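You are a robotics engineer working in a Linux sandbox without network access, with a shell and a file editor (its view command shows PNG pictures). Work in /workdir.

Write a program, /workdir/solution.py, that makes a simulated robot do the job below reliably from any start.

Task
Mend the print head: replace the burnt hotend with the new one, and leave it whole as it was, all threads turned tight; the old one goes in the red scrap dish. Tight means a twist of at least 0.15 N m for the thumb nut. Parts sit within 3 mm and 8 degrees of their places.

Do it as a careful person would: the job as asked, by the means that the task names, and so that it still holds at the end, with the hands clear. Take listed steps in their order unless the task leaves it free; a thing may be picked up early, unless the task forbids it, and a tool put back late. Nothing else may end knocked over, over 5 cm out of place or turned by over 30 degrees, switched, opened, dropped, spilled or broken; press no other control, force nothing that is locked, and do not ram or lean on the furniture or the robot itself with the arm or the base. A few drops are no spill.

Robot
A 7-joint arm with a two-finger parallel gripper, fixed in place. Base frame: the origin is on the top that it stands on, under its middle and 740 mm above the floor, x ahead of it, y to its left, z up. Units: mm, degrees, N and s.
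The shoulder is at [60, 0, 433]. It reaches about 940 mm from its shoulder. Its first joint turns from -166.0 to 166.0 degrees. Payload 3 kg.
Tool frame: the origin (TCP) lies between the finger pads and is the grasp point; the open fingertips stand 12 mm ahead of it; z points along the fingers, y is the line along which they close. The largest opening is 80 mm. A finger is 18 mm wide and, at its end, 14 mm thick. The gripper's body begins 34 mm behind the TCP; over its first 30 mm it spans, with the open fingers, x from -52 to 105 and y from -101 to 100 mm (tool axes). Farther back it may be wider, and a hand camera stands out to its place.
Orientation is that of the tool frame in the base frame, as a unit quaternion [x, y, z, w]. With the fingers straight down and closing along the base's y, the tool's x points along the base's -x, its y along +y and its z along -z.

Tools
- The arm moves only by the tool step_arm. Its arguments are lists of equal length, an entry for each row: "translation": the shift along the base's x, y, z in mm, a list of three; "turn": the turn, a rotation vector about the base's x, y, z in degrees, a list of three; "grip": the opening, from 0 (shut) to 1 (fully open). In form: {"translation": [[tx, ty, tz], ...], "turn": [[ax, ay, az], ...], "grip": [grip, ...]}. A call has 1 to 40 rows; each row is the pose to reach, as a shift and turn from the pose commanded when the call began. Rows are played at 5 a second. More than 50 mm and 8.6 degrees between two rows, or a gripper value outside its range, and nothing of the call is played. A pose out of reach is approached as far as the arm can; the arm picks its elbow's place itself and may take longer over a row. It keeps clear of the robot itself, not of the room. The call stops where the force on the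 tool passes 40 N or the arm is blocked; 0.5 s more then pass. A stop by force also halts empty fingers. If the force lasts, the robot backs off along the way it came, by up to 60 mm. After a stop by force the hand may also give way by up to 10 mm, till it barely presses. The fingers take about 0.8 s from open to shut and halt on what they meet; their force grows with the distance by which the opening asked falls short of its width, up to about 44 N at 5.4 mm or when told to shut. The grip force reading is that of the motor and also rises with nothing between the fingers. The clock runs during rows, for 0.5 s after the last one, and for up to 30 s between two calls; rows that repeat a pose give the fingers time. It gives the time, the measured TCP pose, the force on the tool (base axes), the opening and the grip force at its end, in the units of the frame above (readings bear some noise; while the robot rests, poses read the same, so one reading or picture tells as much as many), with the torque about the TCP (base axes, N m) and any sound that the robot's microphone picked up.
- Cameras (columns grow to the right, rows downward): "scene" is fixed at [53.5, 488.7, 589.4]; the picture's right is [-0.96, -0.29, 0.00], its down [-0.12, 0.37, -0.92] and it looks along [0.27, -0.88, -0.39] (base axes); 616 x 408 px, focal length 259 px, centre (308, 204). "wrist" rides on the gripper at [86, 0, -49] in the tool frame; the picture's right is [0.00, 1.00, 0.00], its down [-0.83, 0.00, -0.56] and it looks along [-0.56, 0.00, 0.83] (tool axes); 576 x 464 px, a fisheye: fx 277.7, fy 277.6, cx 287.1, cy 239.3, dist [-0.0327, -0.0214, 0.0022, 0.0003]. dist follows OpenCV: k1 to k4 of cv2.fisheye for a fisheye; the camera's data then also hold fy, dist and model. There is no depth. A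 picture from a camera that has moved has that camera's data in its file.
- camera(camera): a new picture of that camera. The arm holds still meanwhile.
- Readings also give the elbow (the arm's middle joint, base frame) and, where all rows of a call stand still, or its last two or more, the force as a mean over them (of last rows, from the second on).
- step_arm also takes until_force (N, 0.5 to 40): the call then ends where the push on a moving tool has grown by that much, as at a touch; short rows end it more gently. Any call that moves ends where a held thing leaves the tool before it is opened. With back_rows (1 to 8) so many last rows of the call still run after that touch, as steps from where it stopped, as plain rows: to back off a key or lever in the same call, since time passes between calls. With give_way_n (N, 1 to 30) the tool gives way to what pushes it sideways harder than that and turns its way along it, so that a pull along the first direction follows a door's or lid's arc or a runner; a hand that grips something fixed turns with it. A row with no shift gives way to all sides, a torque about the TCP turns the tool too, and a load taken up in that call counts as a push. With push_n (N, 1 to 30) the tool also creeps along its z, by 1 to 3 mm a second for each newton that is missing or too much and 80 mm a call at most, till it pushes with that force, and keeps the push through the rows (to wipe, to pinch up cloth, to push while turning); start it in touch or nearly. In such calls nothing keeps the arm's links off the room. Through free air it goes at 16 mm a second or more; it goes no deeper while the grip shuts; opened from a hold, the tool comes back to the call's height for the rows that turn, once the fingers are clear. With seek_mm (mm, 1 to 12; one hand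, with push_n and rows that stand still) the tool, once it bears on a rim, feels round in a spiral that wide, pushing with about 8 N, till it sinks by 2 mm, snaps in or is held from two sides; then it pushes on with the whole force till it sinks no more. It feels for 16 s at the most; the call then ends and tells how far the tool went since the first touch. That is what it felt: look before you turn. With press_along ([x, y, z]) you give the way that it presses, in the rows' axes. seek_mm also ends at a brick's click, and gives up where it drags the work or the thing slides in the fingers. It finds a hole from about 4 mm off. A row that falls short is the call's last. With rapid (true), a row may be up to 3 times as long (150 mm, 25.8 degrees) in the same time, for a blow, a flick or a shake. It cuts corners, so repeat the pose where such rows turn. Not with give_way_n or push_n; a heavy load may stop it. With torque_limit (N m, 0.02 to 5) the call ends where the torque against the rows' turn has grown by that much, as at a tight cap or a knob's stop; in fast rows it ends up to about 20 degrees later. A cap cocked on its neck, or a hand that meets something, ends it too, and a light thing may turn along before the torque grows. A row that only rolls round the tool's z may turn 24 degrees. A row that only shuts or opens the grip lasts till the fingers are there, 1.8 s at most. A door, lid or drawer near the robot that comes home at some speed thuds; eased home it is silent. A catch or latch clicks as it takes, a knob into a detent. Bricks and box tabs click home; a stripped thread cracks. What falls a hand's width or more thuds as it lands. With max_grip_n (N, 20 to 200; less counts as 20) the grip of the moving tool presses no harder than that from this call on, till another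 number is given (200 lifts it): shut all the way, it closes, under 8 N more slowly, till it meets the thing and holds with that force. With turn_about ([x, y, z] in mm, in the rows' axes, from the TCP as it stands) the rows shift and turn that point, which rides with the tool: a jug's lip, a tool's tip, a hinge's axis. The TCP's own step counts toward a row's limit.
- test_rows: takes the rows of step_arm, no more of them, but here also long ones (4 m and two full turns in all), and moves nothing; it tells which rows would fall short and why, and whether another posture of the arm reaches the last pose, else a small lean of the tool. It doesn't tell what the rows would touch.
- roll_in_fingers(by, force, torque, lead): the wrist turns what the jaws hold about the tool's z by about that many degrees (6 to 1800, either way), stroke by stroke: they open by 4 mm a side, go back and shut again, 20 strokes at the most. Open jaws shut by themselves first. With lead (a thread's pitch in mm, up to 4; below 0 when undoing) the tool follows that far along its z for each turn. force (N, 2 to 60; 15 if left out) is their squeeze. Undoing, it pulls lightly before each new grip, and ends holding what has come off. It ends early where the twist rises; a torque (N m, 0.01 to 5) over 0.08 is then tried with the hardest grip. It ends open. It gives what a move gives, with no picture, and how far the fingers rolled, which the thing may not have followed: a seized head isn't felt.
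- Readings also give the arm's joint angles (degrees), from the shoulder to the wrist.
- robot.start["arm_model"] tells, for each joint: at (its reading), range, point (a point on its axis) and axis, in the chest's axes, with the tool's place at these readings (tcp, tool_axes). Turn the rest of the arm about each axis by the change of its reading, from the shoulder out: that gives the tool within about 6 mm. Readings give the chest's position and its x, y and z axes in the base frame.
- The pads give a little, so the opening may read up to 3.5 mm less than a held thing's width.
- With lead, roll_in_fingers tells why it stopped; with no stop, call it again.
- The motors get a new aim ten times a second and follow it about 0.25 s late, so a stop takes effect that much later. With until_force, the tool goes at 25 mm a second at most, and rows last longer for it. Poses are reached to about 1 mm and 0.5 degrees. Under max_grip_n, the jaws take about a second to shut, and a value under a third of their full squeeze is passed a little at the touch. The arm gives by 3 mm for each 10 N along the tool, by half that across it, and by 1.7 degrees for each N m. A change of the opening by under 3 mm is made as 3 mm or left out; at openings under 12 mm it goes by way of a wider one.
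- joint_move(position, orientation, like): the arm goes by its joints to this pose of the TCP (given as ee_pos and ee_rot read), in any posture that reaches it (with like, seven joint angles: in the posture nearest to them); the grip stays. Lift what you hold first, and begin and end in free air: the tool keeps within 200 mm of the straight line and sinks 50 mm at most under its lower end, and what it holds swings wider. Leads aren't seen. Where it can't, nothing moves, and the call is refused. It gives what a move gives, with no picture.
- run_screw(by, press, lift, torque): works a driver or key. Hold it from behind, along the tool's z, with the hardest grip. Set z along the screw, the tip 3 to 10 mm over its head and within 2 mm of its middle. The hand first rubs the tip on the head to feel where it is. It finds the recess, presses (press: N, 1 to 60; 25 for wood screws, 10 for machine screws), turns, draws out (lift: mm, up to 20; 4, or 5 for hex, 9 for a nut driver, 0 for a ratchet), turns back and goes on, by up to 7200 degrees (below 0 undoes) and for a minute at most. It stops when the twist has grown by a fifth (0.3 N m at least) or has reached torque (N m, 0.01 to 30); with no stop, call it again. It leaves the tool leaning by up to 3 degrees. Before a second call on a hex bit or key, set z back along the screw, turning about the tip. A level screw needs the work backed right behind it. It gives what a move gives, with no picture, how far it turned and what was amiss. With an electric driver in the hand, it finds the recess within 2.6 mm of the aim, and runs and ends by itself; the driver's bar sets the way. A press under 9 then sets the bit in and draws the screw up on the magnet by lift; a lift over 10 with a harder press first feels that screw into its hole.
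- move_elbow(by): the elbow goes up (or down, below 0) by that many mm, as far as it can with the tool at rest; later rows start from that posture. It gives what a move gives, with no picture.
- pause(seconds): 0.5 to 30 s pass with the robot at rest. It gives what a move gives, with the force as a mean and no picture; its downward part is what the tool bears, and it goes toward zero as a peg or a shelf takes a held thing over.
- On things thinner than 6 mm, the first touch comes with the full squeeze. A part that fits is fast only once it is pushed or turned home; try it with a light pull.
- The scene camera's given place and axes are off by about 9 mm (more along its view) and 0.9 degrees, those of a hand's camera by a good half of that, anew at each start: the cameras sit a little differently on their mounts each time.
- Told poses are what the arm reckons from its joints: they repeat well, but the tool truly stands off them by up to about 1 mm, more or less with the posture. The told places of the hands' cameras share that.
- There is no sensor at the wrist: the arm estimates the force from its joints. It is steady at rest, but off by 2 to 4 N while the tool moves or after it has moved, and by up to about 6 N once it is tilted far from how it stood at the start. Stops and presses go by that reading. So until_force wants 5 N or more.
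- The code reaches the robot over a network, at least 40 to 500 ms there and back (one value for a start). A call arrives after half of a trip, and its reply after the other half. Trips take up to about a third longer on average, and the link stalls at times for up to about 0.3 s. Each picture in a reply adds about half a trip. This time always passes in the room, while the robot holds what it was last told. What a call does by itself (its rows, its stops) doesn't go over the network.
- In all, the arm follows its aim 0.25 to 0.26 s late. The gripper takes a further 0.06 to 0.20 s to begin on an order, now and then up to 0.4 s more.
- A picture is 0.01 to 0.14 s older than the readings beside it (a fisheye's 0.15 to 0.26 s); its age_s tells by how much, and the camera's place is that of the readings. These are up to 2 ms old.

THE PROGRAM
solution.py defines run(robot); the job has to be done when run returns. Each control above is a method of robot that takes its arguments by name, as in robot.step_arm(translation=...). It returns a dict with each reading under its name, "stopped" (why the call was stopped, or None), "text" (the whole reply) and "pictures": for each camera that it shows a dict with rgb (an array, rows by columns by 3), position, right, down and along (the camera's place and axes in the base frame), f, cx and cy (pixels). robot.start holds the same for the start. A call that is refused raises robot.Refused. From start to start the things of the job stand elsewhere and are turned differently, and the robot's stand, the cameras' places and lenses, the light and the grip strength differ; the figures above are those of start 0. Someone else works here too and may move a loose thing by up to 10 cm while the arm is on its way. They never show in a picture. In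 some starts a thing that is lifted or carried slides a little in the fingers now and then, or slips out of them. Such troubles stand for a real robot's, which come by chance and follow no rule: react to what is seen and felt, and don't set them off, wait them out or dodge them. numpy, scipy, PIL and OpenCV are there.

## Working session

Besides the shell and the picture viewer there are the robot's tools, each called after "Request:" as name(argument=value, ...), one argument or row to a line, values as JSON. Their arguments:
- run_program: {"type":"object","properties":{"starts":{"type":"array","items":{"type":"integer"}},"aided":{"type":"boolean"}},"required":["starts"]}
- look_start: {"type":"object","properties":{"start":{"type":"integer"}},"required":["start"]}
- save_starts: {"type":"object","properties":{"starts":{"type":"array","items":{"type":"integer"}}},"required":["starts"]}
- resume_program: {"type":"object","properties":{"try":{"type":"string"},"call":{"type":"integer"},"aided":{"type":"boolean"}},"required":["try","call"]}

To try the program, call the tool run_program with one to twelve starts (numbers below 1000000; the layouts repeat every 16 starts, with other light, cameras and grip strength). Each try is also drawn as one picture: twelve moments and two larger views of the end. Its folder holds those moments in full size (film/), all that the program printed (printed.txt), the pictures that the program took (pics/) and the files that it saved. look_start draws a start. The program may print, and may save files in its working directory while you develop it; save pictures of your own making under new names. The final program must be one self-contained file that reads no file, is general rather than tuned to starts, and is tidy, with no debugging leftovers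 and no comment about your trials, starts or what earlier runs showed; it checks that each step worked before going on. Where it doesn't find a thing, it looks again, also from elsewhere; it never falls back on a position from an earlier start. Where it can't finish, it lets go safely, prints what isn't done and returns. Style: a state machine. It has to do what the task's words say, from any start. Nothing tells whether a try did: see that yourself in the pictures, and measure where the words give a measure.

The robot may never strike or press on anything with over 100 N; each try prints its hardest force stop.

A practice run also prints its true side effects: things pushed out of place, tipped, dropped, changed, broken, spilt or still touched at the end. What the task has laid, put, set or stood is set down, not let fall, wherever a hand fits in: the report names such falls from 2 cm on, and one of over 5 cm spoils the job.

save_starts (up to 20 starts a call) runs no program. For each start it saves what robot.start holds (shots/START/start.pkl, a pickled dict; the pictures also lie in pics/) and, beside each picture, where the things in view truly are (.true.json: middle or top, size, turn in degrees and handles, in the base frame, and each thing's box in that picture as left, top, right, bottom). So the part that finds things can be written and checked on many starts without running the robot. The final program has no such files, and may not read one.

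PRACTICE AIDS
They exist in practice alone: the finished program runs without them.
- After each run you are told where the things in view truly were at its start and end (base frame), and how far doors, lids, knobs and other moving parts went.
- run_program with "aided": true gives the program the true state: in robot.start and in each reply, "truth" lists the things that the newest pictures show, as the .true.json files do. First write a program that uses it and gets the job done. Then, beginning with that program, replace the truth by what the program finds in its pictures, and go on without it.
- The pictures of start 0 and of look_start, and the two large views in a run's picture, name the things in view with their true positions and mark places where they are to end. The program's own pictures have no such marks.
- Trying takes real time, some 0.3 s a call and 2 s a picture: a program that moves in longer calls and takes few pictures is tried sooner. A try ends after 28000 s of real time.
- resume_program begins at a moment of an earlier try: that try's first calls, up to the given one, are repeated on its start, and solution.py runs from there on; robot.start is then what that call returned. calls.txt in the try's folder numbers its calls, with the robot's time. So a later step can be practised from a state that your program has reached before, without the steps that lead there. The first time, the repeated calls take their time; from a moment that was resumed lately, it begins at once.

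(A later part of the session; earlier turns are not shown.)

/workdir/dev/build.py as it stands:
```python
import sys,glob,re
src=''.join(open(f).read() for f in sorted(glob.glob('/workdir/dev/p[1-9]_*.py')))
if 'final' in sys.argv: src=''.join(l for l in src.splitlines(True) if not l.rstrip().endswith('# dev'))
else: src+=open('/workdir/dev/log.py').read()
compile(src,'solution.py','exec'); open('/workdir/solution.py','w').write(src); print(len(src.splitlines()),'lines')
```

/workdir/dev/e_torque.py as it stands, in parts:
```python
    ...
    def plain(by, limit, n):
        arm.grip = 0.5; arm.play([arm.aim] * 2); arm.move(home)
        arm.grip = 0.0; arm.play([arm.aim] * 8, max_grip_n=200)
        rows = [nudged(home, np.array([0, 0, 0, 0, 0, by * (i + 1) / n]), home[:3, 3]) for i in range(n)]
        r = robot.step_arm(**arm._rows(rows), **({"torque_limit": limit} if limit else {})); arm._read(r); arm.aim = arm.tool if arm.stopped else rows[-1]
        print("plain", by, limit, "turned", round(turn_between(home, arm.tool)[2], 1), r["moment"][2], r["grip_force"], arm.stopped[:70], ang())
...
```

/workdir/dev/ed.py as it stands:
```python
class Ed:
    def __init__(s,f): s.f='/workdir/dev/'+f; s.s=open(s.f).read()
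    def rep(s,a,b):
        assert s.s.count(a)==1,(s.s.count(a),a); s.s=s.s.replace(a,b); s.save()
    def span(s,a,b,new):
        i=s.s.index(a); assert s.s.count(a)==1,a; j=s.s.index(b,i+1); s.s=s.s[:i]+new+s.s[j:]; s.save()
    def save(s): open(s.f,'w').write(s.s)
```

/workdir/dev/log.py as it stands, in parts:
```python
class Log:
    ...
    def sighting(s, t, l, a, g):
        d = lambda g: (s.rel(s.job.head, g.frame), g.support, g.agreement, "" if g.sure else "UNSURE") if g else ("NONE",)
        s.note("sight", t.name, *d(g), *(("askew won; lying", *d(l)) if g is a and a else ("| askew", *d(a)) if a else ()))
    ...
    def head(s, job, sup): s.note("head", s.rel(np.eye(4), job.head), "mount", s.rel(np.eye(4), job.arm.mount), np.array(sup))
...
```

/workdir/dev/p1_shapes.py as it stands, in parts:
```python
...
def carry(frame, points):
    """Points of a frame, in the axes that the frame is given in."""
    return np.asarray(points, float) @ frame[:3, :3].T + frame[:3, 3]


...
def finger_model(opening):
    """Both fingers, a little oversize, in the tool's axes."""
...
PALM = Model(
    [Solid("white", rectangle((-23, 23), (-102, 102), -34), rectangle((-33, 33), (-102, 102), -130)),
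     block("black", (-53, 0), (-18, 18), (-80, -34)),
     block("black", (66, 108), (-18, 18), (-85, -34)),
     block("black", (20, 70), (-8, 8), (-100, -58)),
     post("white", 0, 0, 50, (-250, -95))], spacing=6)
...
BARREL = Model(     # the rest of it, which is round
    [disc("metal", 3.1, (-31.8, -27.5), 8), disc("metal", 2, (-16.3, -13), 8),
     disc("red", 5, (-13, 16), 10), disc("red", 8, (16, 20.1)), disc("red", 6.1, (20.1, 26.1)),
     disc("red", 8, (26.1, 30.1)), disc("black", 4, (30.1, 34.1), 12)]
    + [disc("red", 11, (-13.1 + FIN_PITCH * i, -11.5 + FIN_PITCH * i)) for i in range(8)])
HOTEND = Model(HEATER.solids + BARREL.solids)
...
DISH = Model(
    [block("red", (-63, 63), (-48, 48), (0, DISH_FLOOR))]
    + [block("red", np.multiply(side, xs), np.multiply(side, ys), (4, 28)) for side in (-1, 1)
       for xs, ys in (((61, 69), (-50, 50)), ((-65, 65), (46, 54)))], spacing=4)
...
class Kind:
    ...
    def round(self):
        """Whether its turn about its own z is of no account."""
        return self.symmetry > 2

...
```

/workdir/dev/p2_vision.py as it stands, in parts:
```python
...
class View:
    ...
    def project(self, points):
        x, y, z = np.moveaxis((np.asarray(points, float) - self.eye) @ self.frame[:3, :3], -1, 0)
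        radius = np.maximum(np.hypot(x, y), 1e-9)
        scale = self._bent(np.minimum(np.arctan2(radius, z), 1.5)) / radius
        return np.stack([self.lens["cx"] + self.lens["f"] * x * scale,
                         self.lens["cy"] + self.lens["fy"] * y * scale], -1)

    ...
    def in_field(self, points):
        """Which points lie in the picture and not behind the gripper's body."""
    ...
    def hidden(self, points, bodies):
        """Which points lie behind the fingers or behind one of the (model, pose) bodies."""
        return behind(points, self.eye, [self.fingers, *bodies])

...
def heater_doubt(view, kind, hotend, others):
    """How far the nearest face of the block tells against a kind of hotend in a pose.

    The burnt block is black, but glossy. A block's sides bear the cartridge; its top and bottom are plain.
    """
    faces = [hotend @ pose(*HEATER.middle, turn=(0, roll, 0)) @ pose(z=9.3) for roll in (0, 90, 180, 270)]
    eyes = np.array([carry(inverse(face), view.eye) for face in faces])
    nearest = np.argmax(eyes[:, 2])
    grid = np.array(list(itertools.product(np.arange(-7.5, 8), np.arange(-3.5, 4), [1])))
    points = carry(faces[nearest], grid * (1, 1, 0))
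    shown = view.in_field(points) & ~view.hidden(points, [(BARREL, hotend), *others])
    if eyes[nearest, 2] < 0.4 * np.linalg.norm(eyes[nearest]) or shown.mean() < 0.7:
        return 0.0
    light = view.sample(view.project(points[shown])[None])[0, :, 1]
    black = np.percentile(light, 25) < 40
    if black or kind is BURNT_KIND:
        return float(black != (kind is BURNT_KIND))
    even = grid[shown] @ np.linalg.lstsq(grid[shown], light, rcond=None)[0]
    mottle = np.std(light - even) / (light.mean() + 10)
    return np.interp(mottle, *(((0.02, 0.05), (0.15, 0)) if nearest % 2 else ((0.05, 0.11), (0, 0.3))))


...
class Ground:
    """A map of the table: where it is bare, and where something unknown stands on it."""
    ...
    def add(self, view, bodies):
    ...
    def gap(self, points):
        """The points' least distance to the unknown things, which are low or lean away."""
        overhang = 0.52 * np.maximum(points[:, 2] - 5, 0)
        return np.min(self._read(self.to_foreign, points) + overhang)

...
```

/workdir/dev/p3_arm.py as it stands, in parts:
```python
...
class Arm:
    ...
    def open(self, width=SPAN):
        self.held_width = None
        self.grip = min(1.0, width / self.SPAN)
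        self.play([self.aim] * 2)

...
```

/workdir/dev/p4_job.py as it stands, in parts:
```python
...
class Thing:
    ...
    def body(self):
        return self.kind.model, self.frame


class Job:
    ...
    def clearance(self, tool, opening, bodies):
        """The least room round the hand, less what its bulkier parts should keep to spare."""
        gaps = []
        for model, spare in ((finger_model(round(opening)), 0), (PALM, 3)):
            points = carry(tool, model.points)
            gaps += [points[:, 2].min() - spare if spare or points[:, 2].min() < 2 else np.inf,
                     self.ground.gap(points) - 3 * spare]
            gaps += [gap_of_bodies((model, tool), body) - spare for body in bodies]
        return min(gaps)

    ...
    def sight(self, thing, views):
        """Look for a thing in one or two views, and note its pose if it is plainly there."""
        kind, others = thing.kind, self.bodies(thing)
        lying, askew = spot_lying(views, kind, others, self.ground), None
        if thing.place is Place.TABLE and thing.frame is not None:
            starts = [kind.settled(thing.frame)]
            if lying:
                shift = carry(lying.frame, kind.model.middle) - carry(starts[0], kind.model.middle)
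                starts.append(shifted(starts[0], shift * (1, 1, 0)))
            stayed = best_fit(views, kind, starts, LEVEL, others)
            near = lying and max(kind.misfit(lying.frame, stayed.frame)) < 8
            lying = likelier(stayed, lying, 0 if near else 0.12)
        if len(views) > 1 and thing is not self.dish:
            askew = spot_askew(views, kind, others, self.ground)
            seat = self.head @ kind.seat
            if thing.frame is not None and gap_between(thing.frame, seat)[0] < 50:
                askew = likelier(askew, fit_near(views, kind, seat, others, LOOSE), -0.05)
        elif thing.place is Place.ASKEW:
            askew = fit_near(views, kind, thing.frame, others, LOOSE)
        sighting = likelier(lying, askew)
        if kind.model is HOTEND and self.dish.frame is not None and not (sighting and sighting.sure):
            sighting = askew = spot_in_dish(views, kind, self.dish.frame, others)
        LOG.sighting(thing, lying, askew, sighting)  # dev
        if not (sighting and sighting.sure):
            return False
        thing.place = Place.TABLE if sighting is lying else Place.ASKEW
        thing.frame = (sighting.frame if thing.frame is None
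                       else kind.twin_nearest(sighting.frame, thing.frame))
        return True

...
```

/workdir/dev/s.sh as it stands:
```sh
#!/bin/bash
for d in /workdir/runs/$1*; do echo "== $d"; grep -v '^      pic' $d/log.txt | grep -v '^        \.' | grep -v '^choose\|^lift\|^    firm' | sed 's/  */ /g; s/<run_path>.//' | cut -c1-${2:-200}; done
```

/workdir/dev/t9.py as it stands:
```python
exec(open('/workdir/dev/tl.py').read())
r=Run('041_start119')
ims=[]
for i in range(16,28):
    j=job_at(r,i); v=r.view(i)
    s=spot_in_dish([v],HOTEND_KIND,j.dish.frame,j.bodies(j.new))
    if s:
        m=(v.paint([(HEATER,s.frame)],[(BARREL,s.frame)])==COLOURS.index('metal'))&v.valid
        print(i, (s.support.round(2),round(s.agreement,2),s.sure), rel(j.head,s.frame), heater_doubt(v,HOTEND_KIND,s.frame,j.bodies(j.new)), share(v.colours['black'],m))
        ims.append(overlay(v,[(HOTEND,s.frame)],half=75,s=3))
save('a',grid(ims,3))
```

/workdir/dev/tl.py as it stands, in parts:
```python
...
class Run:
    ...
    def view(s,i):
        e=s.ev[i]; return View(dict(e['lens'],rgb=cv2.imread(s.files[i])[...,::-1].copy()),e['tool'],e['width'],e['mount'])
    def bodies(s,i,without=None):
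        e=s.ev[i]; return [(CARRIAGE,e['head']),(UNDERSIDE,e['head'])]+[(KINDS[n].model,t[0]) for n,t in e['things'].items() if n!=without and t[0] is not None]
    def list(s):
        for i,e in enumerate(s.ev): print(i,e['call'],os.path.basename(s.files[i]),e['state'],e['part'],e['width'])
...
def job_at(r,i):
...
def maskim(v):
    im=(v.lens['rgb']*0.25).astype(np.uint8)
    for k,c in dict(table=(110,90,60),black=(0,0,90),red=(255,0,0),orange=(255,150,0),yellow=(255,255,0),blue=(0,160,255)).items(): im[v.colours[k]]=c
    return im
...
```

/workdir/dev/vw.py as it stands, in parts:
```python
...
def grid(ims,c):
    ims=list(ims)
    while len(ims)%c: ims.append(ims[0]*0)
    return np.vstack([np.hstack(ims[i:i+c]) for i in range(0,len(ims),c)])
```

```bash
cd /workdir/dev && python - <<'EOF'
from ed import Ed
e=Ed('p2_vision.py')
e.rep("""    shown = view.in_field(points) & ~view.hidden(points, [(BARREL, hotend), *others])
""","""    screens = [(BARREL, hotend)] + [body for body in others if body[0] is not HOTEND]
    shown = view.in_field(points) & ~view.hidden(points, screens)
""")
e.rep("""    The burnt block is black, but glossy. A block's sides bear the cartridge; its top and bottom are plain.
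""","""    The burnt block is black, apart from its gloss. A block's sides bear the cartridge;
    its top and its bottom are plain.
""")
e=Ed('p4_job.py')
e.rep("""        if kind.model is HOTEND and self.dish.frame is not None and not (sighting and sighting.sure):
""","""        maybe_in_dish = thing is self.old or thing is self.new and self.setbacks[thing]
        if maybe_in_dish and self.dish.frame is not None and not (sighting and sighting.sure):
""")
e.rep("""        for model, spare in ((finger_model(round(opening)), 0), (PALM, 3)):
""","""        palm_spare = 3 if self.setbacks[self.part] < 2 else 1.5
        for model, spare in ((finger_model(round(opening)), 0), (PALM, palm_spare)):
""")
EOF
python t9.py;  ./s.sh 041_start123 170 | grep -v 'reviewed\|0.0 0.0 UNSURE' | sed -n '/pick_up new/,/verify new/p' | grep -v 'sight [fstc]' | head -90
```

```text
16 (np.float64(0.74), np.float64(-0.48), np.False_) [209.62  -0.01   1.51   1.24   0.26 -15.73] 1.0 0.7857142857142857
19 (np.float64(0.65), np.float64(-0.45), np.False_) [207.99  -0.87   2.76   0.45   3.66 -15.5 ] 1.0 0.762982689747004
20 (np.float64(0.73), np.float64(-0.7), np.False_) [210.83  -0.42   1.08   1.33  -1.58 -15.17] 1.0 0.7900232018561485
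22 (np.float64(0.45), np.float64(-0.61), np.False_) [210.83  -3.14  -2.84   3.79  -3.14 -10.01] 1.0 0.6225425950196593
24 (np.float64(0.68), np.float64(-0.61), np.False_) [210.65  -0.55   1.04   1.08  -1.69 -15.06] 1.0 0.7906178489702517
26 (np.float64(0.76), np.float64(-0.85), np.False_) [210.2   -0.61   0.89   0.92  -1.82 -15.67] 1.0 0.7927519818799547
pick_up new hotend call 101 t 351.9
 sight new hotend [-208.68 -72.37 -0.14 0. 0. -20.57] 0.68 0.86 
 sight new hotend [-207.92 -72.91 -0.29 0. 0. -20.66] 0.73 0.82 
 gripped new hotend [-0.37 -0.33 0.89 0.16 -0.03 0.16] 20.8 [-0.5 0. 0.5]
insert new hotend call 112 t 385.0
TROUBLE Trouble: it has slipped out of the fingers
recover new hotend call 113 t 387.2
 dropped at [-63.14 -21.92 40. 0.28 0.29 -5.92]
locate new hotend call 115 t 390.1
 sight new hotend [-97.81 -3.9 21.42 -94.3 130.69 18.34] 0.71 0.85 | askew [-97.81 -3.92 21.41 -94.31 130.66 18.58] 0.71 0.85 
pick_up new hotend call 121 t 399.4
 sight new hotend [-97.75 -3.59 20.86 -94.07 130.83 18.29] 0.8 0.88 
 sight new hotend [-97.44 -3.8 20.98 -93.96 130.9 18.27] 0.76 0.79 
 gripped new hotend [-0. 0. 0. -0. -0. -0.] 20.5 [ 1.2 -0.1 0.8]
insert new hotend call 132 t 440.6
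TROUBLE Trouble: it has to be taken anew
recover new hotend call 132 t 440.6
park new hotend call 134 t 443.7
 held new hotend [ 0.27 -0.01 0.25 -0.04 0.01 0.09] vs usual [ -4.75 2.11 16.19 2.6 149.86 9.43] 0.54 0.62 
 down [ -1.74 -245.59 20.66 -76.2 132.26 20.69]
pick_up new hotend call 141 t 461.2
 sight new hotend [ 2.04 -237.47 21.83 -90.4 155.65 0.01] 0.74 0.79 
 sight new hotend [ 0.68 -239.76 21.43 -83.99 145.01 10.32] 0.59 0.85 
 sight new hotend [ 1.22 -238.77 21.58 -86.36 149.86 6.05] 0.59 0.85 
 gripped new hotend [ 0.08 0.12 0.09 0. -0. 0. ] 67.0 [ 0. -0.1 0.5]
insert new hotend call 154 t 499.1
TROUBLE Trouble: it has to be taken anew
recover new hotend call 154 t 499.1
park new hotend call 156 t 502.2
 held new hotend [ 1.06 0.47 1.53 -0.24 -3.91 -0.17] vs usual [ 0.64 -2.83 16.09 -104.34 103.74 38.02] 0.6 0.85 
 down [ 3.45 -248.36 16.1 -104.02 79.01 60.95]
pick_up new hotend call 163 t 519.9
 sight new hotend [ 6.22 -259.63 10.79 -80.23 61.48 80.23] 0.63 0.8 
 sight new hotend [ 6.3 -259.36 8.24 -70.47 53.36 87.04] 0.61 0.84 
 sight new hotend [ 6.38 -259.41 8.22 -70.46 53.36 87.02] 0.6 0.84 
 gripped new hotend [-0.08 -0.2 0.08 -0.47 -0.03 0.11] 67.0 [-0.6 -0.6 0.4]
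insert new hotend call 176 t 554.2
TROUBLE Trouble: it has to be taken anew
recover new hotend call 176 t 554.2
park new hotend call 178 t 557.3
 held new hotend [ 0.34 0.98 -0.26 0.4 0.17 -0.02] vs usual [ 0.06 -4.35 0.85 -39.23 39.28 83.8 ] 0.58 0.62 
 down [ -4.91 -241.26 4.31 -3.71 28.99 14.59]
pick_up new hotend call 185 t 575.8
 sight new hotend [ -8.69 -241.41 -0.17 0.01 0. 12.67] 0.62 0.78 
 sight new hotend [ -8.56 -241.74 -0.18 0.01 0. 12.18] 0.76 0.82 
 gripped new hotend [ 0.06 0.02 0.07 0.57 -0.31 0. ] 20.8 [ 0.6 -1.2 0.2]
insert new hotend call 197 t 606.4
 held new hotend [ 0.63 0.58 -0.7 -0.41 0.03 0.05] vs usual [ 0.48 0.37 -0.88 -0.15 -0.01 -0.13] 0.69 0.64 
 tried [-0. -0. -0. 0.] -> [-0.08 -0.43 3.91 -0.06] [ 0.2 -0.1 0.1]
 walls [ 0.53 -0.82 0.46] [-0.18 0.44 3.02 -0.04 0.03 -0.06]
 seated new hotend [ 0.45 -0.06 -0.89 0.15 -0.13 0.05] from goal [ 0.45 -0.06 -0.89 0.15 -0.13 0.05] [ 0.2 -0.7 2.7]
verify new hotend call 208 t 628.0
```

```bash
cd /workdir/dev && python build.py
```

```text
2121 lines
```

Request:
run_program(
  starts=[124,125,126,127,128,129,130,131,132,133,134,135],
  aided=true,
)

```text
start 124: the program ran to its end; ended at 867 s after 304 calls; force stops 0; side effects: none; picture: runs/042_start124/film.png
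truly, at the start (base frame, mm): new hotend middle [78.0, 435.0, 11.0], turned 170.0 degrees; hotend clamp middle [164.0, 543.0, 67.0], turned 45.0 degrees; thumb nut middle [178.0, 557.0, 78.0], turned 45.0 degrees; fan duct middle [185.0, 523.0, 55.0], turned 45.0 degrees; burnt hotend middle [181.0, 526.0, 50.0], turned 45.0 degrees; red scrap dish inside top [274.0, 789.0, 4.0], turned 55.0 degrees
truly, at the end (base frame, mm): new hotend middle [180.0, 526.0, 50.0], turned 45.0 degrees; hotend clamp middle [164.0, 544.0, 67.0], turned 45.0 degrees; thumb nut middle [178.0, 557.0, 78.0], turned -155.0 degrees; fan duct middle [185.0, 523.0, 55.0], turned 45.0 degrees; burnt hotend middle [267.0, 768.0, 15.0], turned -15.0 degrees; red scrap dish inside top [274.0, 789.0, 4.0], turned 55.0 degrees; leaflet middle [-91.0, 624.0, 133.0], turned 36.0 degrees; red scrap dish middle [274.0, 789.0, 14.0], turned 55.0 degrees; stepper motor middle [547.0, 698.0, 31.0], turned 35.0 degrees
Done: the head is whole with the new hotend, and the burnt one is in the dish.

start 125: the program ran to its end; ended at 1032 s after 377 calls; force stops 0; side effects: none; picture: runs/042_start125/film.png
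truly, at the start (base frame, mm): new hotend middle [148.0, 611.0, 11.0], turned -123.0 degrees; hotend clamp middle [235.0, 614.0, 67.0], turned 45.0 degrees; thumb nut middle [249.0, 628.0, 78.0], turned 45.0 degrees; fan duct middle [255.0, 593.0, 55.0], turned 45.0 degrees; burnt hotend middle [251.0, 597.0, 50.0], turned 45.0 degrees; red scrap dish inside top [330.0, 750.0, 4.0], turned 74.0 degrees
truly, at the end (base frame, mm): new hotend middle [251.0, 597.0, 50.0], turned 45.0 degrees; hotend clamp middle [235.0, 614.0, 67.0], turned 45.0 degrees; thumb nut middle [249.0, 628.0, 78.0], turned -155.0 degrees; fan duct middle [255.0, 593.0, 55.0], turned 45.0 degrees; burnt hotend middle [325.0, 729.0, 15.0], turned 0.0 degrees; red scrap dish inside top [330.0, 750.0, 4.0], turned 74.0 degrees; red scrap dish middle [330.0, 750.0, 14.0], turned 74.0 degrees; leaflet middle [100.0, 818.0, 133.0], turned 41.0 degrees; stepper motor middle [617.0, 769.0, 31.0], turned 35.0 degrees
fan duct, park: the arm was held up (stopped in row 9: the held thing left the tool; the commanded pose is now the measured one)
fan duct, recover: it has slipped out of the fingers
new hotend, insert: it has to be taken anew
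fan duct, insert: it has to be taken anew
fan duct, insert: it has to be taken anew
Done: the head is whole with the new hotend, and the burnt one is in the dish.

start 126: the program ran to its end; ended at 957 s after 349 calls; force stops 0; side effects: none; picture: runs/042_start126/film.png
truly, at the start (base frame, mm): new hotend middle [241.0, 370.0, 11.0], turned -80.0 degrees; hotend clamp middle [450.0, 268.0, 67.0], turned 0.0 degrees; thumb nut middle [470.0, 268.0, 78.0], turned 0.0 degrees; fan duct middle [450.0, 239.0, 55.0], turned 0.0 degrees; burnt hotend middle [450.0, 244.0, 50.0], turned 0.0 degrees; red scrap dish inside top [617.0, 251.0, 4.0], turned -17.0 degrees; red scrap dish middle [617.0, 251.0, 14.0], turned -17.0 degrees
truly, at the end (base frame, mm): new hotend middle [450.0, 244.0, 50.0], turned 0.0 degrees; hotend clamp middle [451.0, 269.0, 67.0], turned 0.0 degrees; thumb nut middle [470.0, 268.0, 78.0], turned 157.0 degrees; fan duct middle [450.0, 239.0, 55.0], turned 0.0 degrees; burnt hotend middle [614.0, 253.0, 15.0], turned -15.0 degrees; red scrap dish inside top [617.0, 251.0, 4.0], turned -17.0 degrees; red scrap dish middle [617.0, 251.0, 14.0], turned -17.0 degrees; leaflet middle [514.0, 559.0, 133.0], turned 7.0 degrees; stepper motor middle [830.0, 107.0, 31.0], turned -10.0 degrees
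fan duct, park: it has slipped out of the fingers
fan duct, insert: it has to be taken anew
Done: the head is whole with the new hotend, and the burnt one is in the dish.

start 127: the program ran to its end; ended at 426 s after 130 calls; force stops 0; side effects: none; picture: runs/042_start127/film.png
truly, at the start (base frame, mm): new hotend middle [120.0, 507.0, 11.0], turned -162.0 degrees; hotend clamp middle [270.0, 579.0, 67.0], turned 45.0 degrees; thumb nut middle [284.0, 593.0, 78.0], turned 45.0 degrees; fan duct middle [290.0, 558.0, 55.0], turned 45.0 degrees; burnt hotend middle [287.0, 562.0, 50.0], turned 45.0 degrees; red scrap dish inside top [487.0, 704.0, 4.0], turned 27.0 degrees; leaflet middle [71.0, 691.0, 133.0], turned 46.0 degrees
truly, at the end (base frame, mm): new hotend middle [120.0, 507.0, 11.0], turned -162.0 degrees; hotend clamp middle [400.0, 449.0, 9.0], turned 60.0 degrees; thumb nut middle [442.0, 547.0, 10.0], turned 135.0 degrees; fan duct middle [301.0, 406.0, 21.0], turned 30.0 degrees; burnt hotend middle [203.0, 362.0, 11.0], turned 45.0 degrees; red scrap dish inside top [487.0, 704.0, 4.0], turned 27.0 degrees; leaflet middle [71.0, 691.0, 133.0], turned 46.0 degrees
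burnt hotend, discard: there is no room to put it down
burnt hotend, discard: there is no room to put it down
burnt hotend, discard: there is no room to put it down
burnt hotend, discard: there is no room to put it down
burnt hotend, discard: there is no room to put it down
burnt hotend, discard: there is no room to put it down
burnt hotend, discard: there is no room to put it down
burnt hotend, discard: there is no room to put it down
burnt hotend, discard: there is no room to put it down
burnt hotend, discard: there is no room to put it down
burnt hotend, discard: there is no room to put it down
burnt hotend, discard: there is no room to put it down
Not done: the burnt hotend is on the table.
Not done: the new hotend is on the table.
Not done: the clamp is on the table.
Not done: the thumb nut is on the table.
Not done: the fan duct is on the table.

start 128: the program ran to its end; ended at 803 s after 292 calls; force stops 0; side effects: none; picture: runs/042_start128/film.png
truly, at the start (base frame, mm): new hotend middle [698.0, 244.0, 11.0], turned 87.0 degrees; hotend clamp middle [600.0, 218.0, 67.0], turned 0.0 degrees; thumb nut middle [620.0, 218.0, 78.0], turned 0.0 degrees; fan duct middle [600.0, 189.0, 55.0], turned 0.0 degrees; burnt hotend middle [600.0, 194.0, 50.0], turned 0.0 degrees; red scrap dish inside top [892.0, 182.0, 4.0], turned 27.0 degrees
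truly, at the end (base frame, mm): new hotend middle [600.0, 194.0, 50.0], turned 0.0 degrees; hotend clamp middle [600.0, 218.0, 67.0], turned 0.0 degrees; thumb nut middle [620.0, 218.0, 78.0], turned 159.0 degrees; fan duct middle [600.0, 189.0, 55.0], turned 0.0 degrees; burnt hotend middle [868.0, 169.0, 15.0], turned -61.0 degrees; red scrap dish inside top [892.0, 182.0, 4.0], turned 27.0 degrees; red scrap dish middle [892.0, 182.0, 14.0], turned 27.0 degrees; stepper motor middle [980.0, 57.0, 31.0], turned -10.0 degrees; leaflet middle [679.0, 521.0, 133.0], turned -4.0 degrees
Done: the head is whole with the new hotend, and the burnt one is in the dish.

start 129: the program ran to its end; ended at 851 s after 290 calls; force stops 0; side effects: none; picture: runs/042_start129/film.png
truly, at the start (base frame, mm): new hotend middle [17.0, 559.0, 11.0], turned -78.0 degrees; hotend clamp middle [164.0, 543.0, 67.0], turned 45.0 degrees; thumb nut middle [178.0, 557.0, 78.0], turned 45.0 degrees; fan duct middle [184.0, 523.0, 55.0], turned 45.0 degrees; burnt hotend middle [181.0, 526.0, 50.0], turned 45.0 degrees; red scrap dish inside top [327.0, 551.0, 4.0], turned 60.0 degrees
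truly, at the end (base frame, mm): new hotend middle [181.0, 526.0, 50.0], turned 45.0 degrees; hotend clamp middle [164.0, 544.0, 67.0], turned 45.0 degrees; thumb nut middle [178.0, 557.0, 78.0], turned -155.0 degrees; fan duct middle [184.0, 523.0, 55.0], turned 45.0 degrees; burnt hotend middle [326.0, 554.0, 15.0], turned 30.0 degrees; red scrap dish inside top [327.0, 551.0, 4.0], turned 60.0 degrees; red scrap dish middle [327.0, 551.0, 14.0], turned 60.0 degrees; stepper motor middle [546.0, 698.0, 31.0], turned 35.0 degrees; leaflet middle [29.0, 830.0, 133.0], turned 46.0 degrees
Done: the head is whole with the new hotend, and the burnt one is in the dish.

start 130: the program ran to its end; ended at 1107 s after 408 calls; force stops 0; side effects: none; picture: runs/042_start130/film.png
truly, at the start (base frame, mm): new hotend middle [276.0, 326.0, 11.0], turned 145.0 degrees; hotend clamp middle [550.0, 318.0, 67.0], turned 0.0 degrees; thumb nut middle [570.0, 318.0, 78.0], turned 0.0 degrees; fan duct middle [550.0, 289.0, 55.0], turned 0.0 degrees; burnt hotend middle [550.0, 294.0, 50.0], turned 0.0 degrees; red scrap dish inside top [765.0, 210.0, 4.0], turned 22.0 degrees
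truly, at the end (base frame, mm): new hotend middle [550.0, 294.0, 50.0], turned 0.0 degrees; hotend clamp middle [550.0, 318.0, 67.0], turned 0.0 degrees; thumb nut middle [570.0, 318.0, 78.0], turned 120.0 degrees; fan duct middle [550.0, 289.0, 55.0], turned 0.0 degrees; burnt hotend middle [765.0, 208.0, 15.0], turned -15.0 degrees; red scrap dish inside top [765.0, 210.0, 4.0], turned 22.0 degrees; red scrap dish middle [765.0, 210.0, 14.0], turned 22.0 degrees; leaflet middle [433.0, 548.0, 133.0], turned 11.0 degrees; stepper motor middle [930.0, 157.0, 31.0], turned -10.0 degrees
new hotend, lift: it has slipped out of the fingers
new hotend, lift: it has slipped out of the fingers
new hotend, lift: it has slipped out of the fingers
new hotend, insert: it has to be taken anew
new hotend, park: the arm has fallen short
Done: the head is whole with the new hotend, and the burnt one is in the dish.

start 131: the program ran to its end; ended at 1010 s after 384 calls; force stops 0; side effects: none; picture: runs/042_start131/film.png
truly, at the start (base frame, mm): new hotend middle [117.0, 521.0, 11.0], turned -141.0 degrees; hotend clamp middle [164.0, 614.0, 67.0], turned 45.0 degrees; thumb nut middle [178.0, 628.0, 78.0], turned 45.0 degrees; fan duct middle [184.0, 593.0, 55.0], turned 45.0 degrees; burnt hotend middle [181.0, 597.0, 50.0], turned 45.0 degrees; red scrap dish inside top [331.0, 782.0, 4.0], turned 11.0 degrees; leaflet middle [-28.0, 755.0, 133.0], turned 46.0 degrees; red scrap dish middle [331.0, 782.0, 14.0], turned 11.0 degrees
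truly, at the end (base frame, mm): new hotend middle [180.0, 597.0, 50.0], turned 45.0 degrees; hotend clamp middle [164.0, 614.0, 67.0], turned 45.0 degrees; thumb nut middle [178.0, 628.0, 78.0], turned -150.0 degrees; fan duct middle [184.0, 593.0, 55.0], turned 45.0 degrees; burnt hotend middle [330.0, 769.0, 15.0], turned -16.0 degrees; red scrap dish inside top [331.0, 782.0, 4.0], turned 11.0 degrees; red scrap dish middle [331.0, 782.0, 14.0], turned 11.0 degrees; leaflet middle [-28.0, 755.0, 133.0], turned 46.0 degrees; stepper motor middle [546.0, 769.0, 31.0], turned 35.0 degrees
new hotend, lift: it has slipped out of the fingers
new hotend, insert: it has to be taken anew
new hotend, insert: it has to be taken anew
Done: the head is whole with the new hotend, and the burnt one is in the dish.

start 132: the program ran to its end; ended at 934 s after 318 calls; force stops 0; side effects: none; picture: runs/042_start132/film.png
truly, at the start (base frame, mm): new hotend middle [167.0, 705.0, 11.0], turned -66.0 degrees; hotend clamp middle [199.0, 649.0, 67.0], turned 45.0 degrees; thumb nut middle [214.0, 663.0, 78.0], turned 45.0 degrees; fan duct middle [220.0, 629.0, 55.0], turned 45.0 degrees; burnt hotend middle [216.0, 632.0, 50.0], turned 45.0 degrees; red scrap dish inside top [349.0, 731.0, 4.0], turned 56.0 degrees
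truly, at the end (base frame, mm): new hotend middle [216.0, 633.0, 50.0], turned 45.0 degrees; hotend clamp middle [199.0, 650.0, 67.0], turned 45.0 degrees; thumb nut middle [214.0, 663.0, 78.0], turned -150.0 degrees; fan duct middle [220.0, 629.0, 55.0], turned 45.0 degrees; burnt hotend middle [346.0, 729.0, 15.0], turned -16.0 degrees; red scrap dish inside top [349.0, 731.0, 4.0], turned 56.0 degrees; red scrap dish middle [349.0, 731.0, 14.0], turned 56.0 degrees; leaflet middle [-38.0, 758.0, 133.0], turned 40.0 degrees; stepper motor middle [582.0, 804.0, 31.0], turned 35.0 degrees
new hotend, insert: it has to be taken anew
Done: the head is whole with the new hotend, and the burnt one is in the dish.

start 133: the program ran to its end; ended at 969 s after 362 calls; force stops 0; side effects: none; picture: runs/042_start133/film.png
truly, at the start (base frame, mm): new hotend middle [27.0, 523.0, 11.0], turned -135.0 degrees; hotend clamp middle [164.0, 614.0, 67.0], turned 45.0 degrees; thumb nut middle [178.0, 628.0, 78.0], turned 45.0 degrees; fan duct middle [184.0, 593.0, 55.0], turned 45.0 degrees; burnt hotend middle [181.0, 597.0, 50.0], turned 45.0 degrees; red scrap dish inside top [324.0, 768.0, 4.0], turned 60.0 degrees; red scrap dish middle [324.0, 768.0, 14.0], turned 60.0 degrees
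truly, at the end (base frame, mm): new hotend middle [180.0, 597.0, 50.0], turned 45.0 degrees; hotend clamp middle [164.0, 615.0, 67.0], turned 45.0 degrees; thumb nut middle [178.0, 628.0, 78.0], turned -147.0 degrees; fan duct middle [184.0, 593.0, 55.0], turned 45.0 degrees; burnt hotend middle [313.0, 748.0, 15.0], turned -15.0 degrees; red scrap dish inside top [324.0, 768.0, 4.0], turned 60.0 degrees; red scrap dish middle [324.0, 768.0, 14.0], turned 60.0 degrees; leaflet middle [-1.0, 805.0, 133.0], turned 58.0 degrees; stepper motor middle [546.0, 769.0, 31.0], turned 35.0 degrees
new hotend, lift: it has slipped out of the fingers
new hotend, insert: it has to be taken anew
Done: the head is whole with the new hotend, and the burnt one is in the dish.

start 134: the program ran to its end; ended at 805 s after 307 calls; force stops 0; side effects: none; picture: runs/042_start134/film.png
truly, at the start (base frame, mm): new hotend middle [78.0, 475.0, 11.0], turned -159.0 degrees; hotend clamp middle [128.0, 578.0, 67.0], turned 45.0 degrees; thumb nut middle [143.0, 593.0, 78.0], turned 45.0 degrees; fan duct middle [149.0, 558.0, 55.0], turned 45.0 degrees; burnt hotend middle [145.0, 562.0, 50.0], turned 45.0 degrees; red scrap dish inside top [256.0, 643.0, 4.0], turned 62.0 degrees; red scrap dish middle [256.0, 643.0, 14.0], turned 62.0 degrees; leaflet middle [-15.0, 742.0, 133.0], turned 50.0 degrees
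truly, at the end (base frame, mm): new hotend middle [146.0, 561.0, 50.0], turned 45.0 degrees; hotend clamp middle [128.0, 579.0, 67.0], turned 45.0 degrees; thumb nut middle [143.0, 593.0, 78.0], turned 26.0 degrees; fan duct middle [149.0, 558.0, 55.0], turned 45.0 degrees; burnt hotend middle [254.0, 643.0, 15.0], turned 30.0 degrees; red scrap dish inside top [256.0, 643.0, 4.0], turned 62.0 degrees; red scrap dish middle [256.0, 643.0, 14.0], turned 62.0 degrees; leaflet middle [-15.0, 742.0, 133.0], turned 50.0 degrees; stepper motor middle [511.0, 733.0, 31.0], turned 35.0 degrees
new hotend, insert: it has to be taken anew
Done: the head is whole with the new hotend, and the burnt one is in the dish.

start 135: the program ran to its end; ended at 1053 s after 400 calls; force stops 0; side effects: none; picture: runs/042_start135/film.png
truly, at the start (base frame, mm): new hotend middle [219.0, 470.0, 11.0], turned 16.0 degrees; hotend clamp middle [93.0, 543.0, 67.0], turned 45.0 degrees; thumb nut middle [107.0, 557.0, 78.0], turned 45.0 degrees; fan duct middle [114.0, 523.0, 55.0], turned 45.0 degrees; burnt hotend middle [110.0, 526.0, 50.0], turned 45.0 degrees; red scrap dish inside top [261.0, 672.0, 4.0], turned 76.0 degrees; leaflet middle [-33.0, 805.0, 133.0], turned 51.0 degrees; red scrap dish middle [261.0, 672.0, 14.0], turned 76.0 degrees
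truly, at the end (base frame, mm): new hotend middle [110.0, 526.0, 50.0], turned 45.0 degrees; hotend clamp middle [93.0, 544.0, 67.0], turned 45.0 degrees; thumb nut middle [107.0, 557.0, 78.0], turned 164.0 degrees; fan duct middle [114.0, 523.0, 55.0], turned 45.0 degrees; burnt hotend middle [261.0, 673.0, 15.0], turned 30.0 degrees; red scrap dish inside top [261.0, 673.0, 4.0], turned 76.0 degrees; red scrap dish middle [261.0, 673.0, 14.0], turned 76.0 degrees; leaflet middle [-33.0, 805.0, 133.0], turned 51.0 degrees; stepper motor middle [476.0, 698.0, 31.0], turned 35.0 degrees
new hotend, lift: it has slipped out of the fingers
new hotend, insert: it has to be taken anew
new hotend, insert: it has to be taken anew
new hotend, insert: it has to be taken anew
Done: the head is whole with the new hotend, and the burnt one is in the dish.
```

```bash
cd /workdir/dev; ./s.sh 042_start127 170 | grep -v 'reviewed\|0.0 0.0 UNSURE' | grep -v 'sight [ftc]' | sed -n '1,8p;/take_off burnt/,$p' | head -50; cat t5.py
```

```text
== /workdir/runs/042_start127
find_head call 0 t 0.0
measure_head call 4 t 5.2
 head [287.42 560.85 0. -0. -0. 45. ] mount [-1.24 -5.67 -1.1 -1.16 0.11 0.31] [0.62 0.66 0.47 0.67 0.56]
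survey call 19 t 29.1
 sight scrap dish [241.37 -38.66 -0.05 0.01 0. -17.28] 0.36 0.95 
 sight new hotend [-157.39 81.2 -0.01 0. -0.01 152.94] 0.5 0.68 
take_off fan duct call 22 t 35.6
take_off burnt hotend call 81 t 331.6
 gripped burnt hotend [ 0.26 -0.14 -0.4 -0.04 0.1 -0.18] 20.7 [ 0.8 -1. 1.1]
discard burnt hotend call 89 t 348.8
TROUBLE Trouble: there is no room to put it down
recover burnt hotend call 89 t 348.8
discard burnt hotend call 91 t 353.3
TROUBLE Trouble: there is no room to put it down
recover burnt hotend call 91 t 353.3
discard burnt hotend call 93 t 357.8
TROUBLE Trouble: there is no room to put it down
recover burnt hotend call 93 t 357.8
discard burnt hotend call 95 t 362.6
TROUBLE Trouble: there is no room to put it down
recover burnt hotend call 95 t 362.6
discard burnt hotend call 97 t 367.2
TROUBLE Trouble: there is no room to put it down
recover burnt hotend call 97 t 367.2
discard burnt hotend call 99 t 371.7
TROUBLE Trouble: there is no room to put it down
recover burnt hotend call 99 t 371.7
discard burnt hotend call 101 t 376.2
TROUBLE Trouble: there is no room to put it down
recover burnt hotend call 101 t 376.2
discard burnt hotend call 103 t 380.8
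TROUBLE Trouble: there is no room to put it down
recover burnt hotend call 103 t 380.8
discard burnt hotend call 105 t 385.4
TROUBLE Trouble: there is no room to put it down
recover burnt hotend call 105 t 385.4
discard burnt hotend call 107 t 389.9
TROUBLE Trouble: there is no room to put it down
recover burnt hotend call 107 t 389.9
discard burnt hotend call 109 t 394.4
TROUBLE Trouble: there is no room to put it down
recover burnt hotend call 109 t 394.4
discard burnt hotend call 111 t 399.0
TROUBLE Trouble: there is no room to put it down
give_up burnt hotend call 111 t 399.0
 held burnt hotend [-0.28 0.5 -0.36 0.2 0.02 0.14] vs usual [-0.28 0.5 -0.36 0.2 0.02 0.14] 0.57 0.65 
 down [-200.41 -80.94 -0.97 0.16 0.13 0.11]
from tl import *
name=sys.argv[1]; r=Run(name); i=[k for k,e in enumerate(r.ev) if e['state']=='pick_up' and e['part']=='thumb nut'][0]
j=job_at(r,i); h=j.head; j.hold=None
part={'nut':j.nut,'duct':j.duct,'clamp':j.clamp,'new':j.new}[sys.argv[2]]; j.part=part; k=part.kind
for t in j.stack[j.stack.index(part):]: t.place=Place.UNKNOWN
for t in j.stack[:j.stack.index(part)]: t.place=Place.SEAT; t.frame=h@t.kind.seat
rng=np.random.default_rng(0); t0=time.time(); n=0
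for y in range(150,-71,-20):
    row=''
    for x in range(-130,131,20):
        P=carry(h,(x,y,0)); f=k.lying(*P[:2],rng.uniform(0,360),k.rests[rng.integers(len(k.rests))]); part.frame=f
        B=j.bodies(part)
        if min(gap_of_bodies((k.model,f),b) for b in B)<0 or j.ground.gap(carry(f,k.model.corners))<0: row+="   #"; continue
        n+=1
        g=j.plan_grip(part,B); s=None if g else j.plan_shove(); row+=f"{180-lean(g.tool):4.0f}" if g else "   X" if s is None else " s"+"%02d"%(round(bearing((s[1]-s[0])[:3,3]@h[:3,:3])%360/30) or 12)
    print(f'{y:4}',row,flush=True)
print((time.time()-t0)/n)
```

View /workdir/runs/042_start127/film.png

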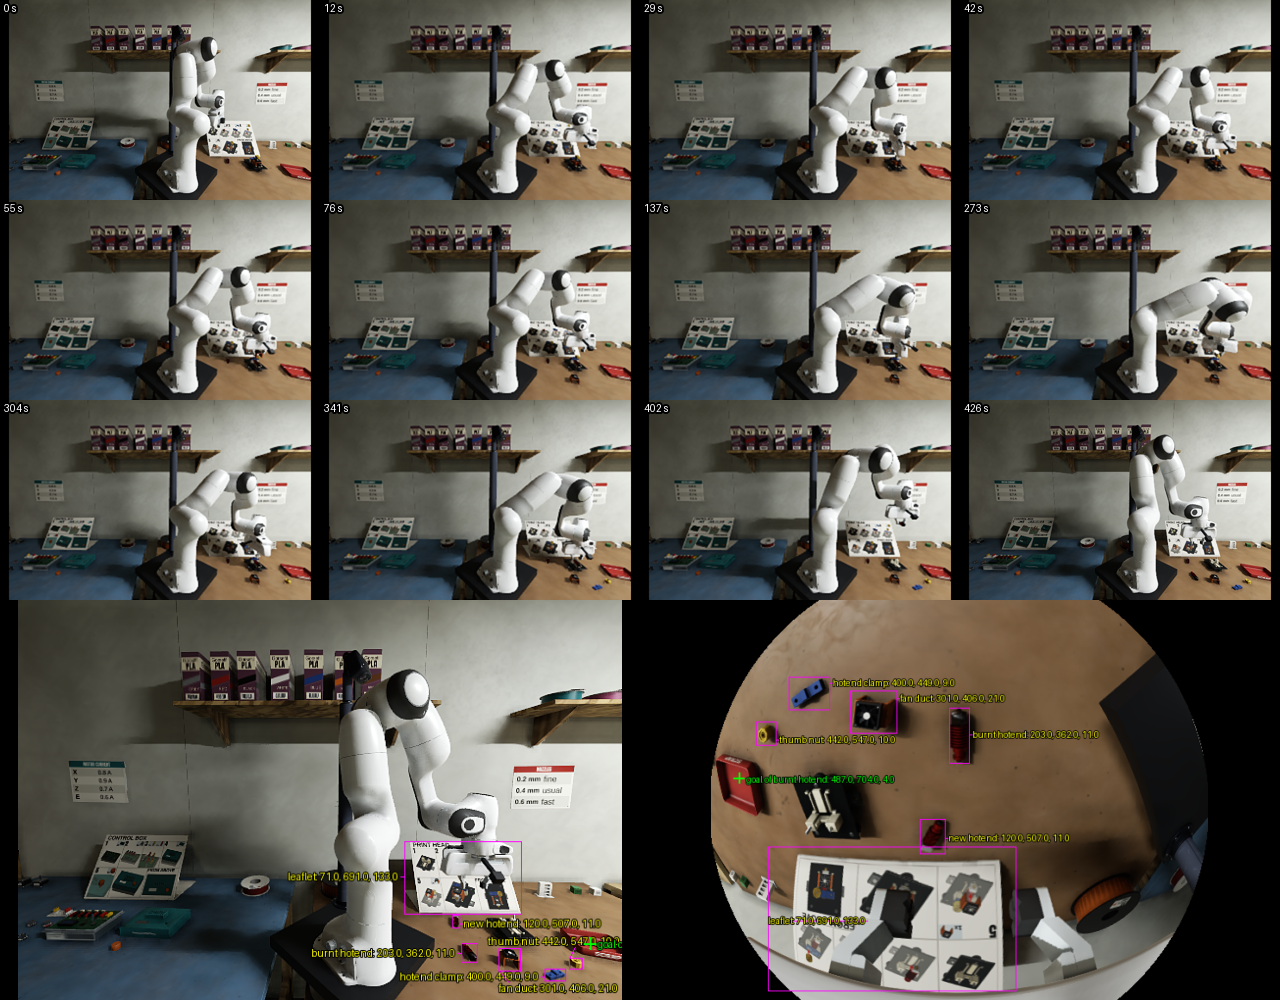

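```bash
cd /workdir/dev && cat > t9.py <<'EOF'
exec(open('/workdir/dev/tl.py').read())
r=Run('042_start127')
r.list()
j=job_at(r,len(r.ev)-1)
j.ground=Ground(j.head[:3,3])
first=min(m for m,z in enumerate(r.ev) if z['state']=='take_off')
e=r.ev[first]
ims=[]
for k,q in enumerate(r.ev[:first]):
    if q['state'] in('measure_head','survey'):
        v=r.view(k); v.frame=v.told@e['mount']; j.ground.add(v,r.bodies(first)); ims.append(maskim(v)); ims.append(v.lens['rgb'])
save('a',grid(ims[:4]+ims[-2:],2))
g=j.ground
im=np.zeros(g.votes.shape+(3,),np.uint8); im[g.votes>0]=(110,90,60); im[g.votes<0]=(0,0,255); im[g.to_foreign<0]=(255,255,255)
for t in (j.dish,):
    c=((t.frame[:2,3]-g.corner)/5).astype(int); im[c[0]-1:c[0]+2,c[1]-1:c[1]+2]=(255,0,0)
save('b',cv2.resize(im,None,fx=4,fy=4,interpolation=cv2.INTER_NEAREST))
print(g.gap(j.dish.frame[None,:3,3]), j.dish.frame[:3,3])
EOF
python t9.py
```

```text
0 4 005_wrist.png find_head None 80.0
1 6 007_wrist.png measure_head None 80.0
2 8 010_wrist.png measure_head None 80.0
3 11 013_wrist.png measure_head None 80.0
4 15 019_wrist.png measure_head None 80.0
5 19 024_wrist.png measure_head None 80.0
6 22 028_wrist.png survey None 80.0
7 27 035_wrist.png take_off fan duct 56.9
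8 32 043_wrist.png park fan duct 40.6
9 43 058_wrist.png take_off thumb nut 40.6
10 60 081_wrist.png park thumb nut 22.6
11 71 094_wrist.png take_off clamp 32.0
12 76 101_wrist.png park clamp 15.2
13 115 147_wrist.png give_up burnt hotend 20.7
135.14140268128455 [522.45 755.89   0.03]
```

View /workdir/view/a.png

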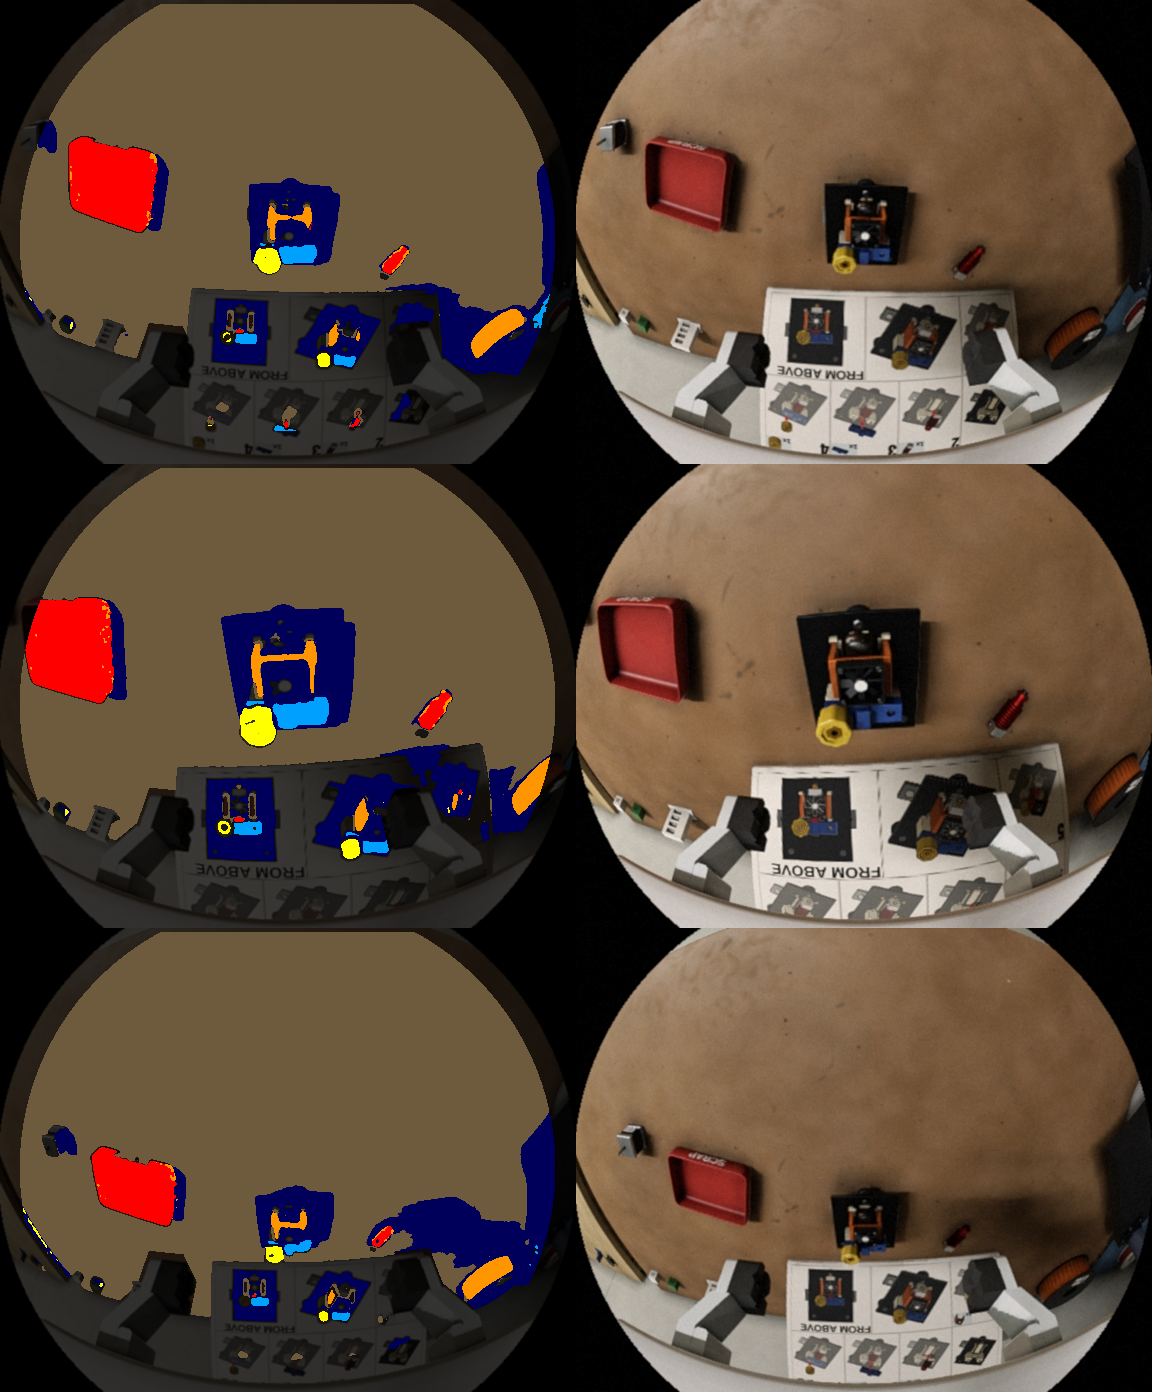

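View /workdir/view/b.png

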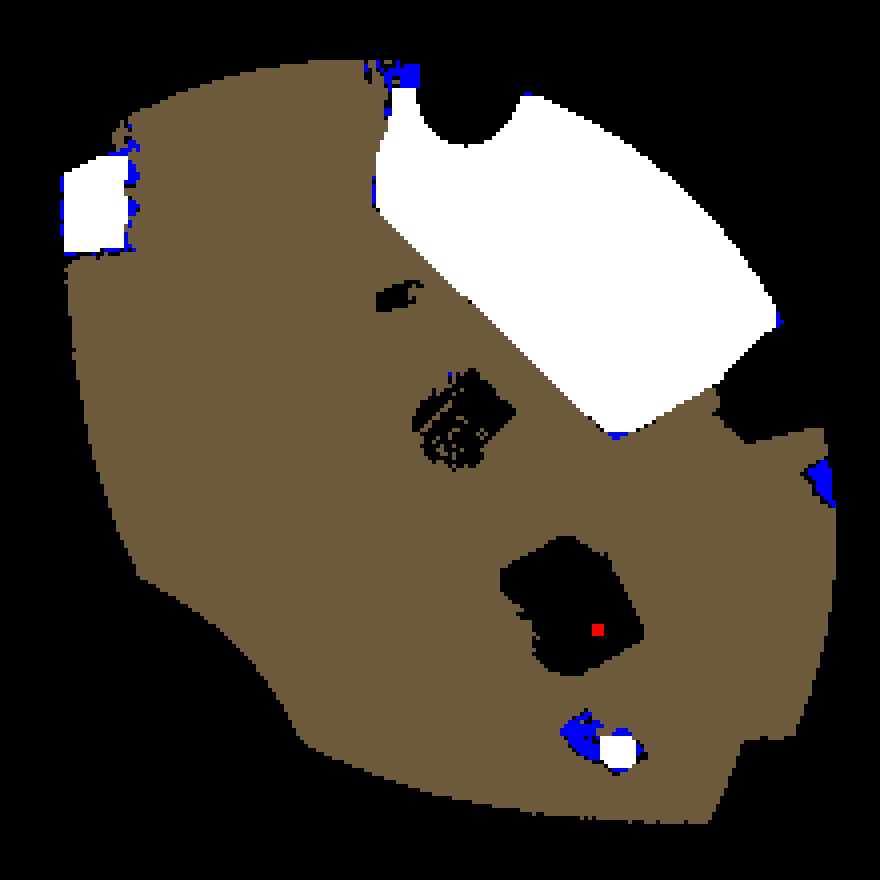

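```bash
cd /workdir/dev && ./s.sh 042_start127 170 | grep  'scrap\|^[a-z]' | head -24;  cat > t9.py <<'EOF'
exec(open('/workdir/dev/tl.py').read())
r=Run('042_start127')
ims=[]
for i in (8,10,12):
    v=r.view(i); im=v.lens['rgb'].copy()
    for f,c in ((r.ev[i]['things']['scrap dish'][0],(0,255,0)),(r.ev[i+1]['things']['scrap dish'][0],(0,255,255))):
        for a,b in v.project(carry(f,DISH.points)): cv2.circle(im,(int(a),int(b)),0,c,-1)
    ims.append(im)
save('a',grid(ims,3))
EOF
python t9.py
```

```text
find_head call 0 t 0.0
measure_head call 4 t 5.2
survey call 19 t 29.1
 sight scrap dish [241.37 -38.66 -0.05 0.01 0. -17.28] 0.36 0.95 
take_off fan duct call 22 t 35.6
park fan duct call 30 t 55.0
take_off thumb nut call 37 t 72.5
park thumb nut call 57 t 278.0
take_off clamp call 65 t 297.3
park clamp call 74 t 313.2
 sight scrap dish [304.1 -28.28 0.03 0. -0. -16.48] 0.52 0.84 
 reviewed scrap dish 0.16 TABLE
take_off burnt hotend call 81 t 331.6
discard burnt hotend call 89 t 348.8
recover burnt hotend call 89 t 348.8
discard burnt hotend call 91 t 353.3
recover burnt hotend call 91 t 353.3
discard burnt hotend call 93 t 357.8
recover burnt hotend call 93 t 357.8
discard burnt hotend call 95 t 362.6
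recover burnt hotend call 95 t 362.6
discard burnt hotend call 97 t 367.2
recover burnt hotend call 97 t 367.2
discard burnt hotend call 99 t 371.7
```

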